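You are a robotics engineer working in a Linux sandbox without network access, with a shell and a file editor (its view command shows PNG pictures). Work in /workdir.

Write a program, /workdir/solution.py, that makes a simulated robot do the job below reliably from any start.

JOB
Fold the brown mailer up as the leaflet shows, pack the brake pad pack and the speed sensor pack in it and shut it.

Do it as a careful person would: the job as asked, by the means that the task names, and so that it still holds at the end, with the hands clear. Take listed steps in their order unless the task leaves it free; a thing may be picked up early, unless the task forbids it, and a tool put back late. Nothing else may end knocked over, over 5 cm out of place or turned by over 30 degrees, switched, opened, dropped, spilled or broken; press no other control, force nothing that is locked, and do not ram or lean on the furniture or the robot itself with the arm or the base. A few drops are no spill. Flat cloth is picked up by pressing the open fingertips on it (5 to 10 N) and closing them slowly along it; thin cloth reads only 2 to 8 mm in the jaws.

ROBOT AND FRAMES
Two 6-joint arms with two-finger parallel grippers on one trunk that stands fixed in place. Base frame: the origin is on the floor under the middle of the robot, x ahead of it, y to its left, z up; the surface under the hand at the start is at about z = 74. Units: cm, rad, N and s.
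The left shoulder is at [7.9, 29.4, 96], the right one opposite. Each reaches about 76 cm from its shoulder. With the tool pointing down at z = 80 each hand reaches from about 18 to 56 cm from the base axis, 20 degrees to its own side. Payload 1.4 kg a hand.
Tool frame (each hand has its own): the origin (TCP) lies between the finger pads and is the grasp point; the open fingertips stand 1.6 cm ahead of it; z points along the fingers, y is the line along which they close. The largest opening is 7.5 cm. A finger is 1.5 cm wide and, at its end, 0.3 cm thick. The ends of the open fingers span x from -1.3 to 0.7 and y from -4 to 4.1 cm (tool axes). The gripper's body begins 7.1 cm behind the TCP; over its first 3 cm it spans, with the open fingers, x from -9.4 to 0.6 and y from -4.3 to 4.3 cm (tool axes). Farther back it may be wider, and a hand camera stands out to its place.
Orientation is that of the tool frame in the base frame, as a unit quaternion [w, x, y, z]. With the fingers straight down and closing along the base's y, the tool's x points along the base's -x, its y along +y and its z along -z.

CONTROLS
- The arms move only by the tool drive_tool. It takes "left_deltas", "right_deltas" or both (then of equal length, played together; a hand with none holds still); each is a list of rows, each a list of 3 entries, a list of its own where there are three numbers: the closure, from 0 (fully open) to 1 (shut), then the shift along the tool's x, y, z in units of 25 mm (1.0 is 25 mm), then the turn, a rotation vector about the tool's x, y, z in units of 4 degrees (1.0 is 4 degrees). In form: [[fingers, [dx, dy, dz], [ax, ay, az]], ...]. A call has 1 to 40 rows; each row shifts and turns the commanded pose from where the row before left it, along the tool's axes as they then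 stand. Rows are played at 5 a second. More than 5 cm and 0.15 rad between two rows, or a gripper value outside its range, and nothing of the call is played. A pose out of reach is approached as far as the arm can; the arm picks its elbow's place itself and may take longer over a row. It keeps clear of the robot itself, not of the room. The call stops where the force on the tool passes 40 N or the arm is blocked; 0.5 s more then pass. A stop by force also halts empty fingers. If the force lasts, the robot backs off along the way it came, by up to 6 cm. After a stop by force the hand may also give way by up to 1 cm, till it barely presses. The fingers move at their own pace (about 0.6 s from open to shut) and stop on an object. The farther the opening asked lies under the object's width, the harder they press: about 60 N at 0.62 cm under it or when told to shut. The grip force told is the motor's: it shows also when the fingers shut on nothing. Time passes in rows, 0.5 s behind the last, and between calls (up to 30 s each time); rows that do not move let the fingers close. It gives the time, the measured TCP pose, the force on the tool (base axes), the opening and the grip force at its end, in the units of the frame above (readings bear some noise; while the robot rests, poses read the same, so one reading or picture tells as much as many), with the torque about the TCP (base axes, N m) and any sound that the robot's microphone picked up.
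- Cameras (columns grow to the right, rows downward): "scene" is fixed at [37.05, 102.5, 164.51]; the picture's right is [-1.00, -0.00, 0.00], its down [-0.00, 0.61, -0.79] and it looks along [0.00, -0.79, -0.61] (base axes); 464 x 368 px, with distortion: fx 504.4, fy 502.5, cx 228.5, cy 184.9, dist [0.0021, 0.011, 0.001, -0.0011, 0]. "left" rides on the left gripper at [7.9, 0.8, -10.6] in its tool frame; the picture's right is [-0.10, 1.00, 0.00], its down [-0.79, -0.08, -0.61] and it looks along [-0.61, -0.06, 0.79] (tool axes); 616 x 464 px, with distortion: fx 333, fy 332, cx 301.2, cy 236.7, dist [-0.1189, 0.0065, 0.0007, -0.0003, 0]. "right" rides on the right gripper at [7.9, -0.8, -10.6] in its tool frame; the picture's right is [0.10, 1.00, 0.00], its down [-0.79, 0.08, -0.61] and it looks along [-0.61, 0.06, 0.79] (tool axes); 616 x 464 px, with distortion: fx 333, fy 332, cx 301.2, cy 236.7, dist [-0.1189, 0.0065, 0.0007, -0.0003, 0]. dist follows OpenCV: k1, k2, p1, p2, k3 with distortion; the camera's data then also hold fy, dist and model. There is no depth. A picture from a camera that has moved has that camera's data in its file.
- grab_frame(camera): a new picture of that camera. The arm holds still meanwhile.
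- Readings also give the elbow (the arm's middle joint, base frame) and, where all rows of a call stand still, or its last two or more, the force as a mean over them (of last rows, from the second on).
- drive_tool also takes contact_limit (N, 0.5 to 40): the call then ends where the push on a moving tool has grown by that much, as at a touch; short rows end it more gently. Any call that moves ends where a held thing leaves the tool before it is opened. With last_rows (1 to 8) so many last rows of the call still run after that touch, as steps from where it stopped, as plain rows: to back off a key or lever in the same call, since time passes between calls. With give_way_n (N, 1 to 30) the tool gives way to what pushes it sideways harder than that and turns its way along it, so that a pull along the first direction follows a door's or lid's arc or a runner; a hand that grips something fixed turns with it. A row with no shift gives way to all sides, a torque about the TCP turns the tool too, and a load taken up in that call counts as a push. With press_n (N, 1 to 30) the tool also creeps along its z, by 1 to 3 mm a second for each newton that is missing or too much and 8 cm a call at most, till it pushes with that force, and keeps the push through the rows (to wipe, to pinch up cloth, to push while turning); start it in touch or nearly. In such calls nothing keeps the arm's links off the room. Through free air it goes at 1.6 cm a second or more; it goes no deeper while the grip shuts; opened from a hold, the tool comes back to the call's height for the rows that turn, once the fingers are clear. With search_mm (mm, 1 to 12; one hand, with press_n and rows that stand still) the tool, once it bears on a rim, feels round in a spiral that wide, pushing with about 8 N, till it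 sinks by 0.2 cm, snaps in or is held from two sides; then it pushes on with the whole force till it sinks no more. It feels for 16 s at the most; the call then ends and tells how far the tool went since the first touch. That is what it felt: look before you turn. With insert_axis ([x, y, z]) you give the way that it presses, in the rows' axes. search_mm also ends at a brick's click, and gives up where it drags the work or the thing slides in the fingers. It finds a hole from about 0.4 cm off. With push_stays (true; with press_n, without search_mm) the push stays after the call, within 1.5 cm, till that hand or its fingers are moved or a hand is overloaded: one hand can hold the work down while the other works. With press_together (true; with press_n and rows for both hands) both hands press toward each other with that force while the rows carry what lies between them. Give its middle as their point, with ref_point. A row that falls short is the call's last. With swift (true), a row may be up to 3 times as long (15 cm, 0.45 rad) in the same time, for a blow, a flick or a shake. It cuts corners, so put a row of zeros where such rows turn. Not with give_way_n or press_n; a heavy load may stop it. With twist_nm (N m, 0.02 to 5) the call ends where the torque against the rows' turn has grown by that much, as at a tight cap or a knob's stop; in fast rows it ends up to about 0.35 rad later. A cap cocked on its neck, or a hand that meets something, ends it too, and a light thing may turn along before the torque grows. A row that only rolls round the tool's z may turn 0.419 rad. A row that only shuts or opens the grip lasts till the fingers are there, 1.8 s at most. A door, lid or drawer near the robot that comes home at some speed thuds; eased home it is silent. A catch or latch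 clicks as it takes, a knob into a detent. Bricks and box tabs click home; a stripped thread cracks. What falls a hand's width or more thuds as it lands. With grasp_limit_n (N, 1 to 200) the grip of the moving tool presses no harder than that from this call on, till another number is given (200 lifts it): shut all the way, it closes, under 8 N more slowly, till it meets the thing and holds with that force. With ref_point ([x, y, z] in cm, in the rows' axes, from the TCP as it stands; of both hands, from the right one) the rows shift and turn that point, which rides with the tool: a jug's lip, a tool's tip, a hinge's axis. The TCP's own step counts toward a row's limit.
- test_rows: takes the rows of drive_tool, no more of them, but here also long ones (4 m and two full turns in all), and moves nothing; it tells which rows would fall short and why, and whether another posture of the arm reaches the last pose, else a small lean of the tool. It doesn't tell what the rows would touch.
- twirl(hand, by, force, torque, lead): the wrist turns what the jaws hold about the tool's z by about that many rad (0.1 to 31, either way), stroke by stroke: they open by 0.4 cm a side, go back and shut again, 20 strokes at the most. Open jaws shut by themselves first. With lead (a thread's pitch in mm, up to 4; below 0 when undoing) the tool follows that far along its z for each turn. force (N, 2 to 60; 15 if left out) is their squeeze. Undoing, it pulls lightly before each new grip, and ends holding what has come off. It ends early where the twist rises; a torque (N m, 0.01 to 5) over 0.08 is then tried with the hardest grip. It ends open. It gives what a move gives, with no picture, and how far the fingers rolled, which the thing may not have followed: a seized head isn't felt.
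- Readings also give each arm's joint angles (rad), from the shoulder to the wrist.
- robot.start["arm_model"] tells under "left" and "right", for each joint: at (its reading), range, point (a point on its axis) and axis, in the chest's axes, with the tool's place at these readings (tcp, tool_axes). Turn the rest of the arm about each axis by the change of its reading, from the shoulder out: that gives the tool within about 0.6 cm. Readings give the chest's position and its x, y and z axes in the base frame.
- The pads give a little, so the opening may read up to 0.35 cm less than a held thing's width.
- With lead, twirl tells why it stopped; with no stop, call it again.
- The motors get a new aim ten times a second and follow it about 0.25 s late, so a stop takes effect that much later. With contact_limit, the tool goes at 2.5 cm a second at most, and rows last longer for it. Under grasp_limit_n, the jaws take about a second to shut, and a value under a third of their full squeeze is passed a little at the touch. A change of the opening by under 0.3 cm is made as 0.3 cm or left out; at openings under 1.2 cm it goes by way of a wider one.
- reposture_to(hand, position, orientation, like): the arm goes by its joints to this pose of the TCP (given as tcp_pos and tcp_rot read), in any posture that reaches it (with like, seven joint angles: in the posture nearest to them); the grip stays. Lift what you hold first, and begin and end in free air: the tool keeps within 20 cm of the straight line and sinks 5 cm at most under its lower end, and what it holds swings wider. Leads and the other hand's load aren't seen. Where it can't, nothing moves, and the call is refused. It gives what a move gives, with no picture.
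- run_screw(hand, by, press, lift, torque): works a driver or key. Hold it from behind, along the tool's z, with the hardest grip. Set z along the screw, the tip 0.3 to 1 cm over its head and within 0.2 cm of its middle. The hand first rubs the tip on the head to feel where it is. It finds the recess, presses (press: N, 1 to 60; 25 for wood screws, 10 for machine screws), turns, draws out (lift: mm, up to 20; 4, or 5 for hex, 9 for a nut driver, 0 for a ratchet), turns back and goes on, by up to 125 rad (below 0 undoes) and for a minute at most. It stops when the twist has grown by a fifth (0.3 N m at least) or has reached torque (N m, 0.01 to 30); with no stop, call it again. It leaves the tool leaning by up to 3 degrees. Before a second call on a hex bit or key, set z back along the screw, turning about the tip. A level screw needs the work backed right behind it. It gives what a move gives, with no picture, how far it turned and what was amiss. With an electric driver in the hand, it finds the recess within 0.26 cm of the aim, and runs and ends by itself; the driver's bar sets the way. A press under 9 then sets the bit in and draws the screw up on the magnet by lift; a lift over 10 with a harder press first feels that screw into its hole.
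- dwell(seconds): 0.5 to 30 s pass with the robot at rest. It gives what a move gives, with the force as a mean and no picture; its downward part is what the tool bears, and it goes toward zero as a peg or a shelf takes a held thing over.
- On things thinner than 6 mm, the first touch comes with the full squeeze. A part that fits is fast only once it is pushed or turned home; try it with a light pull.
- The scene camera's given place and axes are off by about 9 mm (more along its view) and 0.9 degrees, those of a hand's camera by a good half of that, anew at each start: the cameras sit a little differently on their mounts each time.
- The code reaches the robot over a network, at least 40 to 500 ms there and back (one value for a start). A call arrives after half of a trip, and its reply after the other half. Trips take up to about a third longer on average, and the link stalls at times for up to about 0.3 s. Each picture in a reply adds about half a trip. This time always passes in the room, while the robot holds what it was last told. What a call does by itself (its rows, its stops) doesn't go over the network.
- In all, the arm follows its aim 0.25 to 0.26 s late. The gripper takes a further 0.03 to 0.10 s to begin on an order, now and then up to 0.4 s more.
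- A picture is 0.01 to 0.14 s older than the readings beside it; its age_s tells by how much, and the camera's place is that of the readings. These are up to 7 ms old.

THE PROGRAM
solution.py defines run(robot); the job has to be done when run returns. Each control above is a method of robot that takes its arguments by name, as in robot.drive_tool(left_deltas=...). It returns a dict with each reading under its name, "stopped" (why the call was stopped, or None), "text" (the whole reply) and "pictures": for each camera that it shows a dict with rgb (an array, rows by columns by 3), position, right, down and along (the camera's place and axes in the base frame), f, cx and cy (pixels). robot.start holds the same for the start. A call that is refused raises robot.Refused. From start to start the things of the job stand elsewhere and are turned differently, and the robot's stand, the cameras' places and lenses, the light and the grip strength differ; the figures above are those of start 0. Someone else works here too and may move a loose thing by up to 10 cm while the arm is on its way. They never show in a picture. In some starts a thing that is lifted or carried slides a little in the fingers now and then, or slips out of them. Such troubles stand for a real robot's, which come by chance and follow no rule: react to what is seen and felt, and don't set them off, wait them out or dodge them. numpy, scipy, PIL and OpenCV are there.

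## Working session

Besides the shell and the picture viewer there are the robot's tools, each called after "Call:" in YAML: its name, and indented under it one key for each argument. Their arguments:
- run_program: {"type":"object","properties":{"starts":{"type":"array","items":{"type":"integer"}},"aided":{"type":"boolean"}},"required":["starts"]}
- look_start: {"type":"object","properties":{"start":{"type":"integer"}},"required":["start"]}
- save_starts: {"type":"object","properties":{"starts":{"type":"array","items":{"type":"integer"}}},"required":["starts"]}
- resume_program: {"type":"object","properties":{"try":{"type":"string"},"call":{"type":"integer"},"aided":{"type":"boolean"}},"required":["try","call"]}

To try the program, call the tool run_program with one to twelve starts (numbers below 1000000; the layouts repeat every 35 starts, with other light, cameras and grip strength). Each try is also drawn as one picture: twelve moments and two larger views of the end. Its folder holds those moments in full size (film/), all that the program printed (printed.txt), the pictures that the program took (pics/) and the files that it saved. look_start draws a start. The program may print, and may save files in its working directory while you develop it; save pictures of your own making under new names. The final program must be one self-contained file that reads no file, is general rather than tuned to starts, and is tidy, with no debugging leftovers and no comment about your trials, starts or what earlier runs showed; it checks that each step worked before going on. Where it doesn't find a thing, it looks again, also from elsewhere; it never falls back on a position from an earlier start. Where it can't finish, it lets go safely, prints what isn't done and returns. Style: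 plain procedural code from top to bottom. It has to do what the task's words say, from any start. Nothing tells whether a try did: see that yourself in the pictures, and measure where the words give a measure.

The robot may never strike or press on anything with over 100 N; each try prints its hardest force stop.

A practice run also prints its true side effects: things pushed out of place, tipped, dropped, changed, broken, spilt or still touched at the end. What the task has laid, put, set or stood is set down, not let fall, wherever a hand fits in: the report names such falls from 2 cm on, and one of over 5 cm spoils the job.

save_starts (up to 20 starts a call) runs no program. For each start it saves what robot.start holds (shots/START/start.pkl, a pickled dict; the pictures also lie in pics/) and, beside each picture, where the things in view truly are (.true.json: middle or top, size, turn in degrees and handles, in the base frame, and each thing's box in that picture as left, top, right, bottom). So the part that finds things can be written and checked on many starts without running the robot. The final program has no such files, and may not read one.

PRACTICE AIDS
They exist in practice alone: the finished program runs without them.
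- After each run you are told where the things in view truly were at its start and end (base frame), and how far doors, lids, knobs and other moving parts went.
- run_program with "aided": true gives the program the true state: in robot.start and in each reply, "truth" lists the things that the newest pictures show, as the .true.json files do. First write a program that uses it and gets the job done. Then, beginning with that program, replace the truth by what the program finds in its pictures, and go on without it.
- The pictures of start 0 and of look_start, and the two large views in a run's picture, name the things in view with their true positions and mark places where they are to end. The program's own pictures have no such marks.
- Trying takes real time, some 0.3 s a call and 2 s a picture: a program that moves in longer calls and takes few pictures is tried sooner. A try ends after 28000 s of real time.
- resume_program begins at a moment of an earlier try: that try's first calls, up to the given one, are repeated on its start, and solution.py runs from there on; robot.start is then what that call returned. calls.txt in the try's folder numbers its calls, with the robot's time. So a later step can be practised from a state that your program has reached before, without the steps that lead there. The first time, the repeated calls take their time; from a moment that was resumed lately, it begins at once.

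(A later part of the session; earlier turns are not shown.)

Call:
run_program:
  starts: [78,183,118,166,64,65,67,69,70,71]
  aided: true

```text
start 78: the program ran to its end; ended at 1651 s after 801 calls; force stops 0; side effects: none; picture: runs/166_start78/film.png
truly, at the start (base frame, cm): brown mailer middle [48.6, 2.2, 74.1], turned -58.0 degrees; brake pad pack middle [48.8, 26.4, 74.8], turned 90.0 degrees; brown mailer inside top [49.0, 2.4, 74.3], turned -58.0 degrees; speed sensor pack middle [52.7, -37.0, 74.8], turned -38.0 degrees; brown mailer left inner wall middle [38.8, 18.1, 74.1], turned to 0.0 degrees (shut 90.0, open 0.0); brown mailer left wall top middle [40.5, 15.4, 74.1], turned to 0.0 degrees (shut 90.0, open 0.0)
truly, at the end (base frame, cm): brown mailer right wall top middle [44.7, -9.2, 80.0], turned to 85.7 degrees (shut 90.0, open 0.0); brown mailer left wall top middle [44.6, 8.9, 80.0], turned to 81.3 degrees (shut 90.0, open 0.0); brown mailer right outer wall middle [44.7, -9.5, 77.1], turned to 89.5 degrees (shut 90.0, open 0.0); brown mailer left outer wall middle [44.6, 9.2, 77.1], turned to 89.6 degrees (shut 90.0, open 0.0); brown mailer right lid wing middle [44.7, -8.3, 77.6], turned to 91.4 degrees (shut 90.0, open 0.0); brown mailer right inner wall middle [44.7, -8.8, 77.2], turned to 93.6 degrees (shut 90.0, open 0.0); brown mailer left inner wall middle [44.6, 8.5, 77.2], turned to 97.9 degrees (shut 90.0, open 0.0); brown mailer left lid wing middle [44.7, 8.0, 77.6], turned to 91.2 degrees (shut 90.0, open 0.0); brown mailer lid middle [44.7, -0.2, 79.8], turned to 90.9 degrees (shut 90.0, open 0.0); brown mailer tuck flap middle [39.3, -0.2, 77.0], turned to 88.6 degrees (shut 90.0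, open 0.0); brown mailer front wall middle [39.0, -0.2, 77.0], turned to 89.5 degrees (shut 90.0, open 0.0); brown mailer back wall middle [50.3, -0.1, 77.1], turned to 90.9 degrees (shut 90.0, open 0.0)
truly, parts that move: brown mailer left inner wall turns from 90 (shut) to 0 (open) degrees: 0 at the start, 0 to 111 on the way, 97.9 at the end; brown mailer left wall top turns from 90 (shut) to 0 (open) degrees: 0 at the start, 0 to 99.5 on the way, 81.3 at the end; brown mailer left outer wall turns from 90 (shut) to 0 (open) degrees: -0 at the start, -0.2 to 90.5 on the way, 89.6 at the end; brown mailer left back ear turns from 90 (shut) to 0 (open) degrees: 0 at the start, 0 to 161.6 on the way, 89.5 at the end; brown mailer left front ear turns from 90 (shut) to 0 (open) degrees: -0 at the start, -14.3 to 168 on the way, 89.5 at the end; brown mailer left lid wing turns from 90 (shut) to 0 (open) degrees: 0 at the start, -0.1 to 161.2 on the way, 91.2 at the end; brown mailer back wall turns from 90 (shut) to 0 (open) degrees: -0 at the start, -0.1 to 126.6 on the way, 90.9 at the end; brown mailer front wall turns from 90 (shut) to 0 (open) degrees: 0 at the start, -0.7 to 143.2 on the way, 89.5 at the end
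pack the brake pad pack: the pack has moved

start 183: the program ran to its end; ended at 1692 s after 817 calls; force stops 0; side effects: none; picture: runs/166_start183/film.png
truly, at the start (base frame, cm): brown mailer middle [48.6, 2.2, 74.1], turned -58.0 degrees; brake pad pack middle [48.8, 26.4, 74.8], turned 90.0 degrees; brown mailer inside top [49.0, 2.4, 74.3], turned -58.0 degrees; speed sensor pack middle [52.7, -37.0, 74.8], turned -38.0 degrees; folded riding shorts middle [53.8, 74.0, 76.4], turned -89.0 degrees; folded riding shorts middle [53.1, 74.3, 74.8], turned -91.0 degrees; brown mailer left inner wall middle [38.8, 18.1, 74.1], turned to 0.0 degrees (shut 90.0, open 0.0); brown mailer left wall top middle [40.5, 15.4, 74.1], turned to 0.0 degrees (shut 90.0, open 0.0)
truly, at the end (base frame, cm): brown mailer left wall top middle [43.7, 9.8, 80.0], turned to 83.0 degrees (shut 90.0, open 0.0); brown mailer left outer wall middle [43.7, 10.2, 77.1], turned to 89.6 degrees (shut 90.0, open 0.0); brown mailer left inner wall middle [43.7, 9.5, 77.2], turned to 96.2 degrees (shut 90.0, open 0.0); brown mailer left lid wing middle [43.7, 8.9, 77.6], turned to 92.7 degrees (shut 90.0, open 0.0); brown mailer right wall top middle [44.1, -8.2, 80.0], turned to 81.7 degrees (shut 90.0, open 0.0); brown mailer right outer wall middle [44.1, -8.5, 77.1], turned to 89.6 degrees (shut 90.0, open 0.0); brown mailer right inner wall middle [44.1, -7.8, 77.2], turned to 97.5 degrees (shut 90.0, open 0.0); brown mailer right lid wing middle [44.1, -7.3, 77.6], turned to 91.5 degrees (shut 90.0, open 0.0); brown mailer lid middle [43.9, 0.8, 79.7], turned to 91.2 degrees (shut 90.0, open 0.0); brown mailer front wall middle [38.2, 0.7, 77.0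], turned to 89.4 degrees (shut 90.0, open 0.0); brown mailer tuck flap middle [38.5, 0.7, 77.0], turned to 88.3 degrees (shut 90.0, open 0.0); brown mailer back wall middle [49.5, 0.9, 77.1], turned to 91.0 degrees (shut 90.0, open 0.0)
truly, parts that move: brown mailer left inner wall turns from 90 (shut) to 0 (open) degrees: 0 at the start, 0 to 109.3 on the way, 96.2 at the end; brown mailer left wall top turns from 90 (shut) to 0 (open) degrees: 0 at the start, 0 to 99.3 on the way, 83 at the end; brown mailer left back ear turns from 90 (shut) to 0 (open) degrees: 0 at the start, -0.1 to 159.2 on the way, 89.5 at the end; brown mailer left outer wall turns from 90 (shut) to 0 (open) degrees: -0 at the start, -1.3 to 90.4 on the way, 89.6 at the end; brown mailer left lid wing turns from 90 (shut) to 0 (open) degrees: 0 at the start, -0.1 to 163.5 on the way, 92.7 at the end; brown mailer left front ear turns from 90 (shut) to 0 (open) degrees: -0 at the start, -21.7 to 162 on the way, 89.5 at the end; brown mailer back wall turns from 90 (shut) to 0 (open) degrees: -0 at the start, -0 to 135.6 on the way, 91 at the end; brown mailer lid turns from 90 (shut) to 0 (open) degrees: -0 at the start, -2.9 to 91.5 on the way, 91.2 at the end

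start 118: the program ran to its end; ended at 2381 s after 1077 calls; force stops 0; side effects: none; picture: runs/166_start118/film.png
truly, at the start (base frame, cm): brown mailer middle [27.2, 40.3, 74.1], turned -170.0 degrees; brake pad pack middle [1.4, 56.0, 74.8], turned -91.0 degrees; brown mailer inside top [27.3, 39.9, 74.3], turned -170.0 degrees; speed sensor pack middle [40.5, 9.7, 74.8], turned -143.0 degrees; brown mailer back wall middle [28.7, 31.8, 74.1], turned to -0.0 degrees (shut 90.0, open 0.0); brown mailer left back ear middle [40.0, 34.0, 74.1], turned to 0.0 degrees (shut 90.0, open 0.0); brown mailer left outer wall middle [39.3, 42.4, 74.1], turned to -0.0 degrees (shut 90.0, open 0.0); brown mailer left wall top middle [42.5, 43.0, 74.1], turned to 0.0 degrees (shut 90.0, open 0.0); brown mailer lid middle [30.2, 23.6, 74.1], turned to -0.0 degrees (shut 90.0, open 0.0); brown mailer tuck flap middle [31.6, 15.7, 74.1], turned to -0.0 degrees (shut 90.0, open 0.0); brown mailer front wall middle [25.8, 48.7, 74.1], turned to 0.0 degrees (shut 90.0, open 0.0); brown mailer left lid wing middle [40.4, 25.3, 74.1], turned to 0.0 degrees (shut 90.0, open 0.0); brown mailer left front ear middle [37.1, 50.5, 74.1], turned to -0.0 degrees (shut 90.0, open 0.0); brown mailer left inner wall middle [45.6, 43.5, 74.1], turned to 0.0 degrees (shut 90.0, open 0.0); brown mailer right back ear middle [17.4, 30.0, 74.1], turned to 0.0 degrees (shut 90.0, open 0.0); brown mailer right outer wall middle [15.2, 38.1, 74.1], turned to -0.0 degrees (shut 90.0, open 0.0)
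truly, at the end (base frame, cm): brown mailer front wall middle [39.8, 31.0, 77.0], turned to 89.3 degrees (shut 90.0, open 0.0); brown mailer tuck flap middle [40.0, 30.8, 76.9], turned to 88.2 degrees (shut 90.0, open 0.0); brown mailer lid middle [43.8, 26.9, 79.7], turned to 91.3 degrees (shut 90.0, open 0.0); brown mailer left wall top middle [50.3, 33.2, 80.0], turned to 82.2 degrees (shut 90.0, open 0.0); brown mailer left inner wall middle [50.0, 33.0, 77.2], turned to 97.0 degrees (shut 90.0, open 0.0); brown mailer right wall top middle [37.3, 20.7, 80.0], turned to 83.9 degrees (shut 90.0, open 0.0); brown mailer left outer wall middle [50.5, 33.5, 77.1], turned to 89.6 degrees (shut 90.0, open 0.0); leaflet middle [47.2, 61.8, 87.3], turned -40.0 degrees; brown mailer right lid wing middle [38.0, 21.3, 77.6], turned to 92.7 degrees (shut 90.0, open 0.0); brown mailer right inner wall middle [37.6, 20.9, 77.2], turned to 95.4 degrees (shut 90.0, open 0.0); brown mailer right outer wall middle [37.1, 20.4, 77.1], turned to 89.5 degrees (shut 90.0, open 0.0); brown mailer back wall middle [47.7, 22.9, 77.1], turned to 91.1 degrees (shut 90.0, open 0.0)
truly, parts that move: brown mailer back wall turns from 90 (shut) to 0 (open) degrees: -0 at the start, -0 to 134.9 on the way, 91.1 at the end; brown mailer left back ear turns from 90 (shut) to 0 (open) degrees: 0 at the start, -0.6 to 152.1 on the way, 89.5 at the end; brown mailer left outer wall turns from 90 (shut) to 0 (open) degrees: -0 at the start, -0.8 to 90.6 on the way, 89.6 at the end; brown mailer left wall top turns from 90 (shut) to 0 (open) degrees: 0 at the start, 0 to 99.4 on the way, 82.2 at the end; brown mailer lid turns from 90 (shut) to 0 (open) degrees: -0 at the start, -3.4 to 91.5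 on the way, 91.3 at the end; brown mailer tuck flap turns from 90 (shut) to 0 (open) degrees: -0 at the start, -0 to 139.9 on the way, 88.2 at the end; brown mailer front wall turns from 90 (shut) to 0 (open) degrees: 0 at the start, -11.5 to 146 on the way, 89.3 at the end; brown mailer left lid wing turns from 90 (shut) to 0 (open) degrees: 0 at the start, 0 to 163 on the way, 91.6 at the end
stand the front wall up: the right hand was held up
fold the back ear: the hands need more room for this
fold the front ear: the hands need more room for this
fold the front ear: the hands need more room for this
fold the back ear: the hands need more room for this
fold the front ear: the hands need more room for this
raise a side wall: the hands need more room for this
raise a side wall: the right arm was stopped on its way
lock a side wall: the hands need more room for this
lock a side wall: the hands need more room for this
pack the speed sensor pack: the fingers did not close on the pack
fold a wing: the hands need more room for this
fold a wing: the hands need more room for this

start 166: the program ran to its end; ended at 1749 s after 938 calls; force stops 1, the hardest at 40 N; side effects: none; picture: runs/166_start166/film.png
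truly, at the start (base frame, cm): brown mailer middle [29.2, 34.9, 74.1], turned 25.0 degrees; brown mailer inside top [29.0, 35.3, 74.3], turned 25.0 degrees; speed sensor pack middle [57.5, 17.6, 74.8], turned 101.0 degrees; brown mailer back wall middle [25.5, 42.6, 74.1], turned to -0.0 degrees (shut 90.0, open 0.0); brown mailer front wall middle [32.8, 27.2, 74.1], turned to 0.0 degrees (shut 90.0, open 0.0); brown mailer left outer wall middle [18.1, 29.6, 74.1], turned to -0.0 degrees (shut 90.0, open 0.0); brown mailer left back ear middle [15.2, 37.6, 74.1], turned to 0.0 degrees (shut 90.0, open 0.0); brown mailer right outer wall middle [40.2, 40.2, 74.1], turned to -0.0 degrees (shut 90.0, open 0.0); brown mailer right back ear middle [35.9, 47.4, 74.1], turned to 0.0 degrees (shut 90.0, open 0.0); brown mailer left front ear middle [22.4, 22.4, 74.1], turned to -0.0 degrees (shut 90.0, open 0.0); brown mailer left wall top middle [15.2, 28.2, 74.1], turned to 0.0 degrees (shut 90.0, open 0.0); brown mailer lid middle [21.9, 50.2, 74.1], turned to -0.0 degrees (shut 90.0, open 0.0); brown mailer right front ear middle [43.2, 32.2, 74.1], turned to -0.0 degrees (shut 90.0, open 0.0); brown mailer right wall top middle [43.2, 41.5, 74.1], turned to 0.0 degrees (shut 90.0, open 0.0); brown mailer left inner wall middle [12.3, 26.9, 74.1], turned to 0.0 degrees (shut 90.0, open 0.0); brown mailer right lid wing middle [31.2, 54.7, 74.1], turned to 0.0 degrees (shut 90.0, open 0.0)
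truly, at the end (base frame, cm): brown mailer middle [36.2, 26.3, 74.1], turned -122.0 degrees; brown mailer left wall top middle [41.0, 33.9, 80.0], turned to 82.4 degrees (shut 90.0, open 0.0); brown mailer left lid wing middle [40.5, 33.1, 77.8], turned to 92.6 degrees (shut 90.0, open 0.0); brown mailer left inner wall middle [40.8, 33.6, 77.2], turned to 96.8 degrees (shut 90.0, open 0.0); brown mailer left outer wall middle [41.2, 34.2, 77.1], turned to 89.6 degrees (shut 90.0, open 0.0); brown mailer lid middle [36.3, 26.3, 79.9], turned to 89.5 degrees (shut 90.0, open 0.0); brown mailer tuck flap middle [31.7, 29.2, 77.3], turned to 90.1 degrees (shut 90.0, open 0.0); brown mailer front wall middle [31.4, 29.3, 77.0], turned to 89.4 degrees (shut 90.0, open 0.0); brown mailer back wall middle [40.9, 23.3, 77.1], turned to 90.9 degrees (shut 90.0, open 0.0); brown mailer right wall top middle [31.4, 18.7, 80.0], turned to 82.1 degrees (shut 90.0, open 0.0); brown mailer right lid wing middle [31.9, 19.5, 77.8], turned to 93.9 degrees (shut 90.0, open 0.0); brown mailer right inner wall middle [31.6, 19.0, 77.2], turned to 97.1 degrees (shut 90.0, open 0.0); brown mailer right outer wall middle [31.2, 18.4, 77.1], turned to 89.6 degrees (shut 90.0, open 0.0); leaflet middle [57.6, 57.6, 87.3], turned -52.0 degrees
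truly, parts that move: brown mailer back wall turns from 90 (shut) to 0 (open) degrees: -0 at the start, -0 to 134.5 on the way, 90.9 at the end; brown mailer front wall turns from 90 (shut) to 0 (open) degrees: 0 at the start, -10.2 to 147.9 on the way, 89.4 at the end; brown mailer left outer wall turns from 90 (shut) to 0 (open) degrees: -0 at the start, -0.9 to 90.5 on the way, 89.6 at the end; brown mailer left back ear turns from 90 (shut) to 0 (open) degrees: 0 at the start, -0.2 to 153.3 on the way, 89.5 at the end; brown mailer right outer wall turns from 90 (shut) to 0 (open) degrees: -0 at the start, -12.2 to 91.1 on the way, 89.6 at the end; brown mailer right back ear turns from 90 (shut) to 0 (open) degrees: 0 at the start, 0 to 172 on the way, 89.5 at the end; brown mailer left front ear turns from 90 (shut) to 0 (open) degrees: -0 at the start, -25.1 to 166.2 on the way, 89.5 at the end; brown mailer left wall top turns from 90 (shut) to 0 (open) degrees: 0 at the start, 0 to 99.6 on the way, 82.4 at the end
fold the back ear: the hands need more room for this
fold the front ear: the hands need more room for this
fold the back ear: the hands need more room for this
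fold the front ear: the hands need more room for this
raise a side wall: the hands need more room for this
raise a side wall: the right hand was held up
lock a side wall: the hands need more room for this
crease the tuck: the hands need more room for this
fold a wing: the hands need more room for this

start 64: the program ran to its end; ended at 1863 s after 878 calls; force stops 0; side effects: none; picture: runs/166_start64/film.png
truly, at the start (base frame, cm): brown mailer middle [39.9, 13.7, 74.1], turned -169.0 degrees; brake pad pack middle [44.4, 36.4, 74.8], turned -109.0 degrees; brown mailer inside top [40.0, 13.3, 74.3], turned -169.0 degrees; speed sensor pack middle [37.7, -23.9, 74.8], turned 37.0 degrees; brown mailer right lid wing middle [32.9, -4.9, 74.1], turned to 0.0 degrees (shut 90.0, open 0.0); brown mailer right back ear middle [30.2, 3.3, 74.1], turned to 0.0 degrees (shut 90.0, open 0.0); brown mailer lid middle [43.0, -2.9, 74.1], turned to -0.0 degrees (shut 90.0, open 0.0); brown mailer tuck flap middle [44.5, -10.8, 74.1], turned to -0.0 degrees (shut 90.0, open 0.0); brown mailer right wall top middle [24.7, 10.9, 74.1], turned to -0.0 degrees (shut 90.0, open 0.0); brown mailer right inner wall middle [21.5, 10.3, 74.1], turned to -0.0 degrees (shut 90.0, open 0.0); brown mailer right outer wall middle [27.8, 11.5, 74.1], turned to -0.0 degrees (shut 90.0, open 0.0); brown mailer back wall middle [41.5, 5.3, 74.1], turned to -0.0 degrees (shut 90.0, open 0.0); brown mailer left lid wing middle [53.2, -1.1, 74.1], turned to 0.0 degrees (shut 90.0, open 0.0); brown mailer right front ear middle [27.0, 19.9, 74.1], turned to -0.0 degrees (shut 90.0, open 0.0); brown mailer left back ear middle [52.7, 7.6, 74.1], turned to 0.0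 degrees (shut 90.0, open 0.0); brown mailer front wall middle [38.3, 22.1, 74.1], turned to 0.0 degrees (shut 90.0, open 0.0)
truly, at the end (base frame, cm): brown mailer middle [39.4, -23.6, 74.1], turned -150.0 degrees; brake pad pack middle [42.5, -21.9, 75.1], turned 119.0 degrees; brown mailer inside top [39.6, -23.9, 74.3], turned -150.0 degrees; speed sensor pack middle [35.8, -25.4, 75.1], turned -59.0 degrees; brown mailer lid middle [40.0, -24.6, 83.2], turned to 53.3 degrees (shut 90.0, open 0.0); brown mailer tuck flap middle [36.9, -19.3, 84.6], turned to 84.1 degrees (shut 90.0, open 0.0); brown mailer right lid wing middle [32.3, -27.5, 81.6], turned to 93.5 degrees (shut 90.0, open 0.0); brown mailer right wall top middle [31.5, -28.0, 80.0], turned to 82.2 degrees (shut 90.0, open 0.0); brown mailer left lid wing middle [46.3, -19.4, 81.6], turned to 92.2 degrees (shut 90.0, open 0.0); brown mailer left wall top middle [47.2, -19.1, 80.0], turned to 81.7 degrees (shut 90.0, open 0.0); brown mailer back wall middle [42.2, -28.5, 77.1], turned to 90.3 degrees (shut 90.0, open 0.0); brown mailer right inner wall middle [31.9, -27.9, 77.2], turned to 97.0 degrees (shut 90.0, open 0.0); brown mailer right outer wall middle [31.2, -28.2, 77.1], turned to 89.6 degrees (shut 90.0, open 0.0); brown mailer front wall middle [36.6, -18.7, 77.0], turned to 90.3 degrees (shut 90.0, open 0.0); brown mailer left outer wall middle [47.5, -18.9, 77.1], turned to 89.6 degrees (shut 90.0, open 0.0)
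truly, parts that move: brown mailer right lid wing turns from 90 (shut) to 0 (open) degrees: 0 at the start, 0 to 165.4 on the way, 93.5 at the end; brown mailer right back ear turns from 90 (shut) to 0 (open) degrees: 0 at the start, -0.2 to 154.3 on the way, 89.5 at the end; brown mailer lid turns from 90 (shut) to 0 (open) degrees: -0 at the start, -3.3 to 86.8 on the way, 53.3 at the end; brown mailer tuck flap turns from 90 (shut) to 0 (open) degrees: -0 at the start, -1.1 to 155.3 on the way, 84.1 at the end; brown mailer right wall top turns from 90 (shut) to 0 (open) degrees: -0 at the start, -1.2 to 99.2 on the way, 82.2 at the end; brown mailer right inner wall turns from 90 (shut) to 0 (open) degrees: -0 at the start, -0 to 109.2 on the way, 97 at the end; brown mailer right outer wall turns from 90 (shut) to 0 (open) degrees: -0 at the start, -1.7 to 90.5 on the way, 89.6 at the end; brown mailer back wall turns from 90 (shut) to 0 (open) degrees: -0 at the start, -0 to 136.9 on the way, 90.3 at the end
pack the brake pad pack: the fingers did not close on the pack
GAVE UP could not shut the lid

start 65: the program ran to its end; ended at 1599 s after 763 calls; force stops 0; side effects: none; picture: runs/166_start65/film.png
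truly, at the start (base frame, cm): brown mailer middle [31.7, -5.4, 74.1], turned -83.0 degrees; brake pad pack middle [38.2, 33.4, 74.8], turned 130.0 degrees; brown mailer inside top [32.1, -5.3, 74.3], turned -83.0 degrees; speed sensor pack middle [56.5, -26.1, 74.8], turned 179.0 degrees; brown mailer left outer wall middle [30.3, 6.8, 74.1], turned to -0.0 degrees (shut 90.0, open 0.0); brown mailer left front ear middle [22.0, 5.1, 74.1], turned to -0.0 degrees (shut 90.0, open 0.0); brown mailer left wall top middle [29.9, 10.0, 74.1], turned to 0.0 degrees (shut 90.0, open 0.0); brown mailer left inner wall middle [29.6, 13.2, 74.1], turned to 0.0 degrees (shut 90.0, open 0.0); brown mailer left back ear middle [38.8, 7.0, 74.1], turned to 0.0 degrees (shut 90.0, open 0.0); brown mailer front wall middle [23.3, -6.3, 74.1], turned to 0.0 degrees (shut 90.0, open 0.0); brown mailer back wall middle [40.2, -4.4, 74.1], turned to -0.0 degrees (shut 90.0, open 0.0); brown mailer left lid wing middle [47.5, 6.9, 74.1], turned to 0.0 degrees (shut 90.0, open 0.0); brown mailer right inner wall middle [33.9, -23.9, 74.1], turned to 0.0 degrees (shut 90.0, open 0.0); brown mailer lid middle [48.6, -3.4, 74.1], turned to -0.0 degrees (shut 90.0, open 0.0); brown mailer right front ear middle [24.7, -17.7, 74.1], turned to -0.0 degrees (shut 90.0, open 0.0); brown mailer right wall top middle [33.5, -20.7, 74.1], turned to 0.0 degrees (shut 90.0, open 0.0)
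truly, at the end (base frame, cm): brown mailer left wall top middle [40.5, 9.0, 80.0], turned to 81.0 degrees (shut 90.0, open 0.0); brown mailer right wall top middle [40.0, -9.1, 80.0], turned to 81.4 degrees (shut 90.0, open 0.0); brown mailer left outer wall middle [40.5, 9.3, 77.1], turned to 89.6 degrees (shut 90.0, open 0.0); brown mailer right outer wall middle [40.0, -9.4, 77.1], turned to 89.6 degrees (shut 90.0, open 0.0); brown mailer left lid wing middle [40.5, 8.1, 77.6], turned to 92.2 degrees (shut 90.0, open 0.0); brown mailer right inner wall middle [40.0, -8.7, 77.2], turned to 97.8 degrees (shut 90.0, open 0.0); brown mailer right lid wing middle [40.1, -8.2, 77.6], turned to 91.8 degrees (shut 90.0, open 0.0); brown mailer lid middle [40.3, -0.1, 79.7], turned to 91.2 degrees (shut 90.0, open 0.0); brown mailer front wall middle [34.6, 0.1, 77.0], turned to 89.4 degrees (shut 90.0, open 0.0); brown mailer back wall middle [45.9, -0.2, 77.1], turned to 91.0 degrees (shut 90.0, open 0.0); leaflet middle [74.5, -4.8, 87.3], turned -93.0 degrees
truly, parts that move: brown mailer left outer wall turns from 90 (shut) to 0 (open) degrees: -0 at the start, -1.2 to 90.5 on the way, 89.6 at the end; brown mailer left front ear turns from 90 (shut) to 0 (open) degrees: -0 at the start, -24.4 to 168.3 on the way, 89.5 at the end; brown mailer left wall top turns from 90 (shut) to 0 (open) degrees: 0 at the start, 0 to 99.6 on the way, 81 at the end; brown mailer left inner wall turns from 90 (shut) to 0 (open) degrees: 0 at the start, 0 to 110.8 on the way, 98.2 at the end; brown mailer left back ear turns from 90 (shut) to 0 (open) degrees: 0 at the start, -0.1 to 156.8 on the way, 89.5 at the end; brown mailer front wall turns from 90 (shut) to 0 (open) degrees: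 0 at the start, -8.5 to 146.8 on the way, 89.4 at the end; brown mailer back wall turns from 90 (shut) to 0 (open) degrees: -0 at the start, -0 to 134.9 on the way, 91 at the end; brown mailer left lid wing turns from 90 (shut) to 0 (open) degrees: 0 at the start, -0.1 to 162.9 on the way, 92.2 at the end

start 67: the program ran to its end; ended at 1507 s after 689 calls; force stops 0; side effects: none; picture: runs/166_start67/film.png
truly, at the start (base frame, cm): brown mailer middle [48.6, -1.2, 74.1], turned 154.0 degrees; brake pad pack middle [52.9, 29.2, 74.8], turned -109.0 degrees; brown mailer inside top [48.4, -1.6, 74.3], turned 154.0 degrees; speed sensor pack middle [37.3, -35.3, 74.8], turned 125.0 degrees; brown mailer right inner wall middle [31.8, 6.9, 74.1], turned to 0.0 degrees (shut 90.0, open 0.0); brown mailer right wall top middle [34.6, 5.5, 74.1], turned to 0.0 degrees (shut 90.0, open 0.0); brown mailer right outer wall middle [37.6, 4.1, 74.1], turned to -0.0 degrees (shut 90.0, open 0.0); brown mailer right front ear middle [41.9, 11.3, 74.1], turned to -0.0 degrees (shut 90.0, open 0.0); brown mailer right lid wing middle [31.9, -12.1, 74.1], turned to 0.0 degrees (shut 90.0, open 0.0); brown mailer right back ear middle [34.6, -3.8, 74.1], turned to 0.0 degrees (shut 90.0, open 0.0); brown mailer lid middle [41.3, -16.5, 74.1], turned to -0.0 degrees (shut 90.0, open 0.0); brown mailer tuck flap middle [37.8, -23.7, 74.1], turned to -0.0 degrees (shut 90.0, open 0.0); brown mailer back wall middle [44.9, -8.9, 74.1], turned to -0.0 degrees (shut 90.0, open 0.0); brown mailer front wall middle [52.3, 6.5, 74.1], turned to 0.0 degrees (shut 90.0, open 0.0); brown mailer left lid wing middle [50.5, -21.0, 74.1], turned to 0.0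 degrees (shut 90.0, open 0.0); brown mailer left back ear middle [55.3, -13.8, 74.1], turned to 0.0 degrees (shut 90.0, open 0.0)
truly, at the end (base frame, cm): brown mailer right wall top middle [39.7, -9.0, 80.0], turned to 81.3 degrees (shut 90.0, open 0.0); brown mailer left wall top middle [39.8, 9.1, 80.0], turned to 81.4 degrees (shut 90.0, open 0.0); brown mailer right outer wall middle [39.7, -9.3, 77.1], turned to 89.6 degrees (shut 90.0, open 0.0); brown mailer left outer wall middle [39.8, 9.4, 77.1], turned to 89.6 degrees (shut 90.0, open 0.0); brown mailer right lid wing middle [39.7, -8.1, 77.6], turned to 92.1 degrees (shut 90.0, open 0.0); brown mailer right inner wall middle [39.7, -8.6, 77.2], turned to 97.9 degrees (shut 90.0, open 0.0); brown mailer left inner wall middle [39.8, 8.7, 77.2], turned to 97.8 degrees (shut 90.0, open 0.0); brown mailer left lid wing middle [39.9, 8.1, 77.6], turned to 92.9 degrees (shut 90.0, open 0.0); brown mailer lid middle [39.8, 0.0, 79.8], turned to 90.8 degrees (shut 90.0, open 0.0); brown mailer tuck flap middle [34.4, 0.1, 77.0], turned to 88.8 degrees (shut 90.0, open 0.0); brown mailer front wall middle [34.1, 0.1, 77.0], turned to 89.4 degrees (shut 90.0, open 0.0); brown mailer back wall middle [45.4, 0.0, 77.1], turned to 91.0 degrees (shut 90.0, open 0.0)
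truly, parts that move: brown mailer right inner wall turns from 90 (shut) to 0 (open) degrees: 0 at the start, 0 to 109.6 on the way, 97.9 at the end; brown mailer right wall top turns from 90 (shut) to 0 (open) degrees: 0 at the start, -1.2 to 99.3 on the way, 81.3 at the end; brown mailer right outer wall turns from 90 (shut) to 0 (open) degrees: -0 at the start, -1.5 to 90.5 on the way, 89.6 at the end; brown mailer right front ear turns from 90 (shut) to 0 (open) degrees: -0 at the start, -21.4 to 170.5 on the way, 89.5 at the end; brown mailer right lid wing turns from 90 (shut) to 0 (open) degrees: 0 at the start, 0 to 161.4 on the way, 92.1 at the end; brown mailer right back ear turns from 90 (shut) to 0 (open) degrees: 0 at the start, -0.2 to 153.8 on the way, 89.5 at the end; brown mailer lid turns from 90 (shut) to 0 (open) degrees: -0 at the start, -3.1 to 91.5 on the way, 90.8 at the end; brown mailer tuck flap turns from 90 (shut) to 0 (open) degrees: -0 at the start, -0 to 136.8 on the way, 88.8 at the end

start 69: the program ran to its end; ended at 1417 s after 727 calls; force stops 1, the hardest at 40 N; side effects: none; picture: runs/166_start69/film.png
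truly, at the start (base frame, cm): brown mailer middle [35.6, -10.0, 74.1], turned 26.0 degrees; brake pad pack middle [34.4, 21.7, 74.8], turned 163.0 degrees; brown mailer inside top [35.4, -9.6, 74.3], turned 26.0 degrees; speed sensor pack middle [41.0, -28.7, 74.8], turned 71.0 degrees; brown mailer lid middle [28.2, 5.3, 74.1], turned to -0.0 degrees (shut 90.0, open 0.0); brown mailer back wall middle [31.9, -2.3, 74.1], turned to -0.0 degrees (shut 90.0, open 0.0); brown mailer tuck flap middle [24.8, 12.5, 74.1], turned to -0.0 degrees (shut 90.0, open 0.0); brown mailer left front ear middle [28.9, -22.6, 74.1], turned to -0.0 degrees (shut 90.0, open 0.0); brown mailer left lid wing middle [18.9, 0.8, 74.1], turned to 0.0 degrees (shut 90.0, open 0.0); brown mailer right lid wing middle [37.5, 9.8, 74.1], turned to 0.0 degrees (shut 90.0, open 0.0); brown mailer front wall middle [39.3, -17.7, 74.1], turned to 0.0 degrees (shut 90.0, open 0.0); brown mailer left back ear middle [21.6, -7.4, 74.1], turned to 0.0 degrees (shut 90.0, open 0.0); brown mailer left outer wall middle [24.6, -15.3, 74.1], turned to -0.0 degrees (shut 90.0, open 0.0); brown mailer left wall top middle [21.7, -16.7, 74.1], turned to -0.0 degrees (shut 90.0, open 0.0); brown mailer right back ear middle [42.3, 2.6, 74.1], turned to 0.0 degrees (shut 90.0, open 0.0); brown mailer left inner wall middle [18.8, -18.1, 74.1], turned to -0.0 degrees (shut 90.0, open 0.0)
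truly, at the end (base frame, cm): brown mailer right wall top middle [40.2, -9.6, 80.0], turned to 82.0 degrees (shut 90.0, open 0.0); brown mailer left wall top middle [41.1, 8.4, 80.0], turned to 82.2 degrees (shut 90.0, open 0.0); brown mailer right outer wall middle [40.2, -10.0, 77.1], turned to 89.6 degrees (shut 90.0, open 0.0); brown mailer left outer wall middle [41.1, 8.7, 77.1], turned to 89.6 degrees (shut 90.0, open 0.0); brown mailer right lid wing middle [40.3, -8.7, 77.6], turned to 92.2 degrees (shut 90.0, open 0.0); brown mailer right inner wall middle [40.2, -9.2, 77.2], turned to 97.2 degrees (shut 90.0, open 0.0); brown mailer left lid wing middle [41.1, 7.5, 77.6], turned to 92.0 degrees (shut 90.0, open 0.0); brown mailer lid middle [40.7, -0.6, 79.8], turned to 90.9 degrees (shut 90.0, open 0.0); brown mailer tuck flap middle [35.3, -0.4, 77.0], turned to 88.6 degrees (shut 90.0, open 0.0); brown mailer front wall middle [35.0, -0.3, 77.0], turned to 89.4 degrees (shut 90.0, open 0.0); brown mailer back wall middle [46.2, -0.9, 77.1], turned to 91.0 degrees (shut 90.0, open 0.0); leaflet middle [78.1, 12.8, 87.3], turned -89.0 degrees
truly, parts that move: brown mailer lid turns from 90 (shut) to 0 (open) degrees: -0 at the start, -2.6 to 91.5 on the way, 90.9 at the end; brown mailer back wall turns from 90 (shut) to 0 (open) degrees: -0 at the start, -0 to 135.8 on the way, 91 at the end; brown mailer tuck flap turns from 90 (shut) to 0 (open) degrees: -0 at the start, -0 to 138.8 on the way, 88.6 at the end; brown mailer left front ear turns from 90 (shut) to 0 (open) degrees: -0 at the start, -19.2 to 166.3 on the way, 89.5 at the end; brown mailer left lid wing turns from 90 (shut) to 0 (open) degrees: 0 at the start, 0 to 162.6 on the way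, 92 at the end; brown mailer right lid wing turns from 90 (shut) to 0 (open) degrees: 0 at the start, 0 to 162.4 on the way, 92.2 at the end; brown mailer front wall turns from 90 (shut) to 0 (open) degrees: 0 at the start, -9.8 to 145.1 on the way, 89.4 at the end; brown mailer left back ear turns from 90 (shut) to 0 (open) degrees: 0 at the start, -0.1 to 157.9 on the way, 89.5 at the end
pack the speed sensor pack: the fingers did not close on the pack

start 70: the program ran to its end; ended at 1271 s after 684 calls; force stops 1, the hardest at 40 N; side effects: none; picture: runs/166_start70/film.png
truly, at the start (base frame, cm): brown mailer middle [40.3, 8.5, 74.1], turned 168.0 degrees; brake pad pack middle [36.1, 30.3, 74.8], turned 172.0 degrees; brown mailer inside top [40.3, 8.1, 74.3], turned 168.0 degrees; speed sensor pack middle [41.0, -34.0, 74.8], turned -33.0 degrees; brown mailer right front ear middle [30.8, 19.0, 74.1], turned to -0.0 degrees (shut 90.0, open 0.0); brown mailer front wall middle [42.1, 16.8, 74.1], turned to 0.0 degrees (shut 90.0, open 0.0); brown mailer right outer wall middle [28.3, 10.9, 74.1], turned to -0.0 degrees (shut 90.0, open 0.0); brown mailer right wall top middle [25.2, 11.6, 74.1], turned to -0.0 degrees (shut 90.0, open 0.0); brown mailer right inner wall middle [22.1, 12.2, 74.1], turned to 0.0 degrees (shut 90.0, open 0.0); brown mailer right back ear middle [27.4, 2.5, 74.1], turned to 0.0 degrees (shut 90.0, open 0.0); brown mailer left front ear middle [53.3, 14.4, 74.1], turned to -0.0 degrees (shut 90.0, open 0.0); brown mailer back wall middle [38.6, 0.1, 74.1], turned to -0.0 degrees (shut 90.0, open 0.0); brown mailer right lid wing middle [26.8, -6.1, 74.1], turned to 0.0 degrees (shut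 90.0, open 0.0); brown mailer left outer wall middle [52.3, 6.0, 74.1], turned to -0.0 degrees (shut 90.0, open 0.0); brown mailer lid middle [36.9, -8.1, 74.1], turned to -0.0 degrees (shut 90.0, open 0.0); brown mailer tuck flap middle [35.3, -16.0, 74.1], turned to -0.0 degrees (shut 90.0, open 0.0)
truly, at the end (base frame, cm): brown mailer right wall top middle [39.7, -9.4, 80.0], turned to 81.0 degrees (shut 90.0, open 0.0); brown mailer left wall top middle [40.1, 8.6, 80.0], turned to 81.0 degrees (shut 90.0, open 0.0); brown mailer right outer wall middle [39.7, -9.8, 77.1], turned to 89.6 degrees (shut 90.0, open 0.0); brown mailer right inner wall middle [39.7, -9.0, 77.2], turned to 98.2 degrees (shut 90.0, open 0.0); brown mailer left outer wall middle [40.1, 8.9, 77.1], turned to 89.6 degrees (shut 90.0, open 0.0); brown mailer right lid wing middle [39.8, -8.5, 77.6], turned to 92.6 degrees (shut 90.0, open 0.0); brown mailer left inner wall middle [40.1, 8.2, 77.2], turned to 98.2 degrees (shut 90.0, open 0.0); brown mailer left lid wing middle [40.1, 7.7, 77.6], turned to 93.4 degrees (shut 90.0, open 0.0); brown mailer lid middle [40.0, -0.4, 79.7], turned to 91.2 degrees (shut 90.0, open 0.0); brown mailer tuck flap middle [34.5, -0.3, 77.0], turned to 88.4 degrees (shut 90.0, open 0.0); brown mailer front wall middle [34.2, -0.3, 77.0], turned to 89.4 degrees (shut 90.0, open 0.0); brown mailer back wall middle [45.5, -0.5, 77.1], turned to 91.0 degrees (shut 90.0, open 0.0)
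truly, parts that move: brown mailer right front ear turns from 90 (shut) to 0 (open) degrees: -0 at the start, -24.5 to 168.2 on the way, 89.5 at the end; brown mailer front wall turns from 90 (shut) to 0 (open) degrees: 0 at the start, -9.1 to 146.9 on the way, 89.4 at the end; brown mailer right outer wall turns from 90 (shut) to 0 (open) degrees: -0 at the start, -1.7 to 90.5 on the way, 89.6 at the end; brown mailer right wall top turns from 90 (shut) to 0 (open) degrees: -0 at the start, -0.3 to 99.5 on the way, 81 at the end; brown mailer right inner wall turns from 90 (shut) to 0 (open) degrees: 0 at the start, -0.1 to 109.8 on the way, 98.2 at the end; brown mailer right back ear turns from 90 (shut) to 0 (open) degrees: 0 at the start, -0.1 to 149.3 on the way, 89.5 at the end; brown mailer left front ear turns from 90 (shut) to 0 (open) degrees: -0 at the start, -24.5 to 167.7 on the way, 89.5 at the end; brown mailer back wall turns from 90 (shut) to 0 (open) degrees: -0 at the start, -0.1 to 135.3 on the way, 91 at the end

start 71: the program ran to its end; ended at 1705 s after 778 calls; force stops 1, the hardest at 40 N; side effects: none; picture: runs/166_start71/film.png
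truly, at the start (base frame, cm): brown mailer middle [49.8, -9.5, 74.1], turned -114.0 degrees; brake pad pack middle [40.8, 19.3, 74.8], turned -9.0 degrees; brown mailer inside top [50.2, -9.7, 74.3], turned -114.0 degrees; speed sensor pack middle [54.4, -38.2, 74.8], turned 180.0 degrees; brown mailer right inner wall middle [42.2, -26.5, 74.1], turned to 0.0 degrees (shut 90.0, open 0.0); brown mailer right wall top middle [43.5, -23.6, 74.1], turned to 0.0 degrees (shut 90.0, open 0.0); brown mailer right front ear middle [37.5, -16.5, 74.1], turned to -0.0 degrees (shut 90.0, open 0.0); brown mailer right outer wall middle [44.8, -20.7, 74.1], turned to -0.0 degrees (shut 90.0, open 0.0); brown mailer right back ear middle [52.8, -23.4, 74.1], turned to 0.0 degrees (shut 90.0, open 0.0); brown mailer front wall middle [42.1, -6.0, 74.1], turned to 0.0 degrees (shut 90.0, open 0.0); brown mailer right lid wing middle [61.2, -25.9, 74.1], turned to 0.0 degrees (shut 90.0, open 0.0); brown mailer back wall middle [57.7, -13.0, 74.1], turned to -0.0 degrees (shut 90.0, open 0.0); brown mailer lid middle [65.3, -16.5, 74.1], turned to -0.0 degrees (shut 90.0, open 0.0); brown mailer left front ear middle [46.9, 4.4, 74.1], turned to -0.0 degrees (shut 90.0, open 0.0); brown mailer left outer wall middle [54.9, 1.7, 74.1], turned to -0.0 degrees (shut 90.0, open 0.0); brown mailer left back ear middle [62.2, -2.5, 74.1], turned to 0.0 degrees (shut 90.0, open 0.0)
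truly, at the end (base frame, cm): brown mailer left wall top middle [39.6, 10.0, 80.0], turned to 81.3 degrees (shut 90.0, open 0.0); brown mailer right wall top middle [40.5, -8.0, 80.0], turned to 82.2 degrees (shut 90.0, open 0.0); brown mailer left outer wall middle [39.6, 10.4, 77.1], turned to 89.6 degrees (shut 90.0, open 0.0); brown mailer left inner wall middle [39.6, 9.7, 77.2], turned to 97.9 degrees (shut 90.0, open 0.0); brown mailer left lid wing middle [39.7, 9.1, 77.7], turned to 93.2 degrees (shut 90.0, open 0.0); brown mailer right outer wall middle [40.6, -8.3, 77.1], turned to 89.6 degrees (shut 90.0, open 0.0); brown mailer right lid wing middle [40.5, -7.1, 77.7], turned to 91.8 degrees (shut 90.0, open 0.0); brown mailer right inner wall middle [40.5, -7.6, 77.2], turned to 97.0 degrees (shut 90.0, open 0.0); brown mailer lid middle [40.1, 1.0, 79.8], turned to 90.8 degrees (shut 90.0, open 0.0); brown mailer tuck flap middle [34.7, 0.7, 77.1], turned to 88.8 degrees (shut 90.0, open 0.0); brown mailer back wall middle [45.7, 1.3, 77.1], turned to 91.0 degrees (shut 90.0, open 0.0); brown mailer front wall middle [34.4, 0.7, 77.0], turned to 89.4 degrees (shut 90.0, open 0.0)
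truly, parts that move: brown mailer right inner wall turns from 90 (shut) to 0 (open) degrees: 0 at the start, 0 to 99.2 on the way, 97 at the end; brown mailer right wall top turns from 90 (shut) to 0 (open) degrees: 0 at the start, 0 to 99.3 on the way, 82.2 at the end; brown mailer right front ear turns from 90 (shut) to 0 (open) degrees: -0 at the start, -26.8 to 171.7 on the way, 89.5 at the end; brown mailer right outer wall turns from 90 (shut) to 0 (open) degrees: -0 at the start, -1.5 to 90.5 on the way, 89.6 at the end; brown mailer right back ear turns from 90 (shut) to 0 (open) degrees: 0 at the start, -0.5 to 151.2 on the way, 89.5 at the end; brown mailer front wall turns from 90 (shut) to 0 (open) degrees: 0 at the start, -10 to 147.7 on the way, 89.4 at the end; brown mailer right lid wing turns from 90 (shut) to 0 (open) degrees: 0 at the start, 0 to 162.4 on the way, 91.8 at the end; brown mailer back wall turns from 90 (shut) to 0 (open) degrees: -0 at the start, -0 to 135.8 on the way, 91 at the end
pack the speed sensor pack: the fingers did not close on the pack
```

```bash
cd /workdir; grep -n "MARK" runs/166_start64/log.txt | cut -c1-150; awk '/MARK 5|MARK stage 5/{f=1} f' runs/166_start64/log.txt | cut -c1-230 | head -5; cat src/l_lid.py
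```

```text
9:t103 MARK set the brake pad pack aside call 71
14:t137 MARK set the speed sensor pack aside call 89
19:t187 MARK turn the blank call 106
23:t268 MARK lay_out call 130
29:t372 MARK raise the front and back walls call 178
33:t404 MARK bring the box home call 197
37:t443 MARK bring the box home call 217
42:t513 MARK stand the front wall up call 251
44:t513 MARK fold_front_and_back call 251
50:t558 MARK fold the back ear call 267
54:t580 MARK fold the front ear call 273
59:t633 MARK fold the back ear call 289
63:t654 MARK fold the front ear call 295
65:t654 MARK fold_ears call 295
69:t684 MARK raise a side wall call 307
74:t747 MARK raise a side wall call 333
83:t884 MARK lock a side wall call 406
90:t983 MARK lock a side wall call 462
92:t983 MARK fold_sides call 462
97:t1009 MARK pack the brake pad pack call 476
106:t1067 MARK pack the brake pad pack call 509
113:t1114 MARK pack the speed sensor pack call 534
115:t1114 MARK pack_both call 534
120:t1182 MARK crease the tuck call 564
124:t1218 MARK fold the tuck call 575
129:t1305 MARK fold a wing call 624
134:t1393 MARK fold a wing call 675
136:t1393 MARK fold_lid call 675
142:t1494 MARK shut the lid call 724
147:t1588 MARK shut the lid call 764
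152:t1679 MARK shut the lid call 804
157:t1773 MARK shut the lid call 842
162:t1848 MARK shut the lid call 874


# ---------------------------------------------------------------- the lid

PALM = 8.7
PINCHED = 132


def while_steadied(side, way, options):
    """One hand takes the front wall on one side, slides the box home and holds it down, while the other goes a way."""
    home, holder, reach = S["home"], "right" if side > 0 else "left", gripping_front(1)
    held = over_front(S["folds"]["front"], 1, force=-12 * UP, box=home)
    choices = shifted(grips([0, 1], range(-60, 61, 10), 25 * side), [(side * x, 0, 0, 0) for x in (2, 4, 6)])
    plan = choose([dict(s, box=home) for s in way], options, [held] * len(way) + reach, choices, hands=[OTHER[holder]])
    follow(plan["other"], reach)
    S["box"] = home.copy()
    go(plan["other"], [dict(held, force=held["force"] / 6, exact=0.3), held])
    follow(plan, way)
    let_go(holder, 3.5)


def at_wing(side, angle, opening, lid=0.0, push=0.0, out=0.0, **more):
    """The stop of a hand that has one fingertip on a wing's outer face and the other behind the lid."""
    name = "wing" + MARK[side]
    x, _, z = on_panel(name, [11.6 * side, 0, 0], dict(FLAT, **{name: angle}))
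    folds = {name: np.clip(angle, S["folds"][name] * (angle < 90), 172), "lid": S["folds"]["lid"] + lid}
    force = push * np.array([-side * np.sin(np.radians(angle)), -np.cos(np.radians(angle)), 0])
    return riding("lid", [x + side * out, 17.0, z - opening / 2], folds, opening=opening, force=force, grip=(name, "lid"), sway=0.03, **more)


def fold_wing(side):
    """A wing is swept round and pinched nearly flat on the lid, so that it springs back square."""
    name = "wing" + MARK[side]
    now = S["folds"][name]
    behind = [dict(at_wing(side, now - 30, 3.0, out=out, exact=0.3 * (out == 0)), grip=()) for out in (6, 0)]
    stiff = max(1 - now / 80, 0) * (1, 0.75, 1.2)[S["attempt"] % 3]
    sweep = [at_wing(side, angle, opening, stiff * lid, stiff * push, step=0.6, exact=0.25, mend=2.5) for angle, opening, lid, push in (
        (20, 3, 11, 1), (38, 3.6, 15, 1.3), (56, 4.4, 14, 1.5), (80, 5.2, 7, 2), (105, 5.2, 0, 3), (130, 4.2, 0, 3)) if angle > now + 5]
    pinch = [at_wing(side, 148, 2.2, step=0.6), at_wing(side, 161, 1.35 if now < 70 else 1.2, step=0.6, pause=3)]
    leave = [at_wing(side, a, w, step=1) for a, w in ((140, 3.6), (110, 5.2), (85, 5.2))] + [at_wing(side, 85, 5.2, out=5)]
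    leave = [dict(s, folds={name: max(s["folds"][name], 96)}) for s in leave]
    options = shifted(grips([-side, 0], [side * p for p in range(5, 71, 5)], 35 * side), [(0, 0, 0, 0), (0, -1.2, 0, 0.3)])
    while_steadied(-side, behind + sweep + pinch + leave, options)
    S["folds"][name] = 95


def crease_tuck():
    """The tuck is gripped and bent forward as far as the wrist goes."""
    def at(tuck, out=0.0, **more):
        return riding("tuck", [0, 23.9 + out, MID], {"tuck": tuck}, force=[0, (tuck - now) / 50, 0], grip=("tuck", "lid"), sway=0.03, **more)

    now = S["folds"]["tuck"]
    way = [at(now, 6, opening=4), at(now, opening=4, exact=0.2), at(now, rows=4, pause=0.2)] + [at(a) for a in np.linspace(now, 78, 5)[1:]]
    way += [dict(s, force=np.zeros(6)) for s in (at(42), at(42, opening=4, pause=0.2), at(42, 6, opening=4))]
    while_steadied(1 if S["home"][1] > 0 else -1, way, shifted(grips([0, -1], range(-60, 61, 10)), [(x, 0, 0, abs(x) / 30) for x in (-4, 0, 4)]))
    S["folds"]["tuck"] = 38


def palm_tuck():
    """The open hand comes down over the lid, and its palm presses the tuck's edge down."""
    def at(tuck, lean, force=0.0, up=0.0, **more):
        folds, R = {"tuck": tuck, "lid": 0.0}, turn("x", lean)
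        edge = on_panel("tuck", [0, 27.5, 0], dict(S["folds"], **folds))
        return stop(edge + R @ [0, 1.7, up - PALM], R, JAW, -force * R[:, 2], 0.8, folds=folds, clasp=("tuck", "lid"), sway=0.03, **more)

    now = S["folds"]["tuck"]
    way = [at(now, 32, up=PALM + 1), at(now, 20, up=4.5), at(now, 12, up=1, exact=0.3)]
    way += [at(*a) for a in ((60, 14, 2), (80, 24, 3.8), (100, 29, 4.2)) if a[0] > now]
    way += [at(119, 29, 8, pause=1), at(95, 27, 2), at(68, 20, up=0.5), at(68, 32, up=PALM + 1)]
    follow(choose(way, shifted(straddles([0, 1, 0], [0]), [(x, 0, 0, abs(x) / 30) for x in range(-8, 9, 2)])), way)
    S["folds"]["tuck"] = 63


def over_lid(name, spot, lid, tuck, lean, gape, force=0.0, **more):
    """The stop of a hand that straddles the crease between lid and tuck, with one fingertip on one of them, so far from that crease."""
    R, way = turn("x", lean), 1 if name == "tuck" else -1
    tip = on_panel(name, [0, 22.43 + way * spot, 0], dict(S["folds"], lid=lid, tuck=tuck)) + way * gape / 2 * R[:, 1]
    return stop(tip, R, gape, -force * R[:, 2], folds={"lid": lid, "tuck": tuck}, grip=("lid", "tuck"), sway=0.0, **dict(dict(step=0.8), **more))


def swing_lid():
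    """The lid and the tuck are pinched to a V and swung down until the tuck is in the box; one finger then presses the lid home."""
    now, tuck = S["folds"]["lid"], S["folds"]["tuck"]
    lid, first = max(now, 14), over_lid("tuck", 3.0, now, tuck, max(now - 3, 11), 4.6)
    way = [dict(first, tip=first["tip"] + up * first["R"][:, 2], exact=exact) for up, exact in ((4, 0), (0.6, 0.2))]
    way += [over_lid("tuck", 3.0, (now + lid) / 2, (tuck + 117) / 2, lid - 3, 4.6, 1.6), over_lid("tuck", 3.0, lid, 117, lid - 3, 4.2, 3.2, exact=0.2, mend=2),
            over_lid("tuck", 2.9, lid, PINCHED, lid - 3, 2.7, 3, step=0.4, exact=0.2, mend=2)]
    way += [over_lid("tuck", 2.9, a, PINCHED, a - 8 - a / 12, 2.7, 1, exact=0.3, mend=2) for a in (30, 44, 56, 66, 74) if a > lid + 6]
    way += [over_lid("lid", 2.0, *at, step=0.3, exact=0.25) for at in ((77, 118, 46, 2.8, 1), (78, 102, 31, 3.0, 2), (80, 100, 18, 4.5, 3))]
    way += [over_lid("lid", 2.2, *at, step=0.3) for at in ((84, 100, 11, 6.5, 5), (90, 95, 6, 6.5, 8))]
    way += [over_lid("lid", 2.2, 91, 95, 6, 6.5, 14, pause=20), over_lid("lid", 2.2, 88, 95, 6, 6.5, step=0.3)]
    way.append(dict(way[-1], tip=way[-1]["tip"] + 7 * UP, step=1.5))
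    follow(choose(way, shifted(straddles([0, 1, 0], range(-30, 31, 10)), [(x, 0, 0, abs(x) / 20) for x in (-2, 0, 2)])), way)
    S["folds"].update(lid=90, tuck=90)


def lid_gape(view):
    """The angle of the dark wedge that shows between a side wall and a lid that is not quite down."""
    def light(x, y, z):
        points = np.stack(np.broadcast_arrays(np.sign(to_mailer(view["p"])[0]) * x, y, z), -1)
        return sample(view["light"], project(view, origin + points @ B.T))

    (origin, B), y, z = box_frame(S["box"]), np.linspace(-4.2, 4.2, 9)[:, None], np.arange(5.5, 9, 0.05)
    dark = light(8.3, y, z) < (np.median(light(3, y, 6 + 0 * z)) + np.median(light(9.6, y, z - 4.5))) / 2
    return -np.degrees(np.polyfit(y[:, 0], 0.05 * dark.sum(1), 1)[0])


def side_views():
    """Views of the side walls from outside and above, as far as the hands can take them."""
    for side in (1, -1):
        way, options = [stop([9 * side, 0, 6], opening=JAW)], []
        for aside, roll, nearer in np.ndindex(3, 12, 3):
            line = turn("z", 15 * aside - 15) @ [-0.6 * side, 0, -0.8]
            R = frame(line, UP) @ turn("z", 30 * roll) @ turn("y", 48)
            options.append((R, abs(aside - 1) / 8 + nearer / 10, (6 * nearer - 38) * line - R @ [7.9, 0, -12.2]))
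        plan = best_plan(way, options)
        if plan and reaches(plan["hand"], in_room(plan, way)[0]):
            view = look(plan["hand"])
            withdraw()
            if track([view]):
                yield view


def lid_is_shut():
    folds = S["folds"]
    gapes = [lid_gape(view) for view in side_views()] if folds["lid"] > 76 else []
    S["folds"] = folds
    dev_note("gapes", np.array(gapes))
    return bool(gapes) and np.mean(gapes) < 0.3


def press_lid():
    """A closed hand presses the lid home."""
    def at(lid, force=0.0, up=0.0, **more):
        folds = {"lid": lid, "tuck": 100}
        return stop(on_panel("lid", [0, 20.6, -0.3], dict(S["folds"], **folds)) + up * UP, force=-force * UP, folds=folds,
                    touch=("lid", "tuck"), sway=0.0, **more)

    now = min(S["folds"]["lid"], 80)
    way = [at(now, up=4), at(now, up=0.7, exact=0.3), at(82, 3, step=0.5), at(89, 6, step=0.3), at(91, 14, pause=20), at(88, step=0.3),
           at(now, up=4, step=0.6)]
    follow(choose(way, pokes([0, 1], (-60, -30, 0, 30, 60), (0, 15, 30), 10)), way)
    S["folds"].update(lid=90, tuck=90)
```

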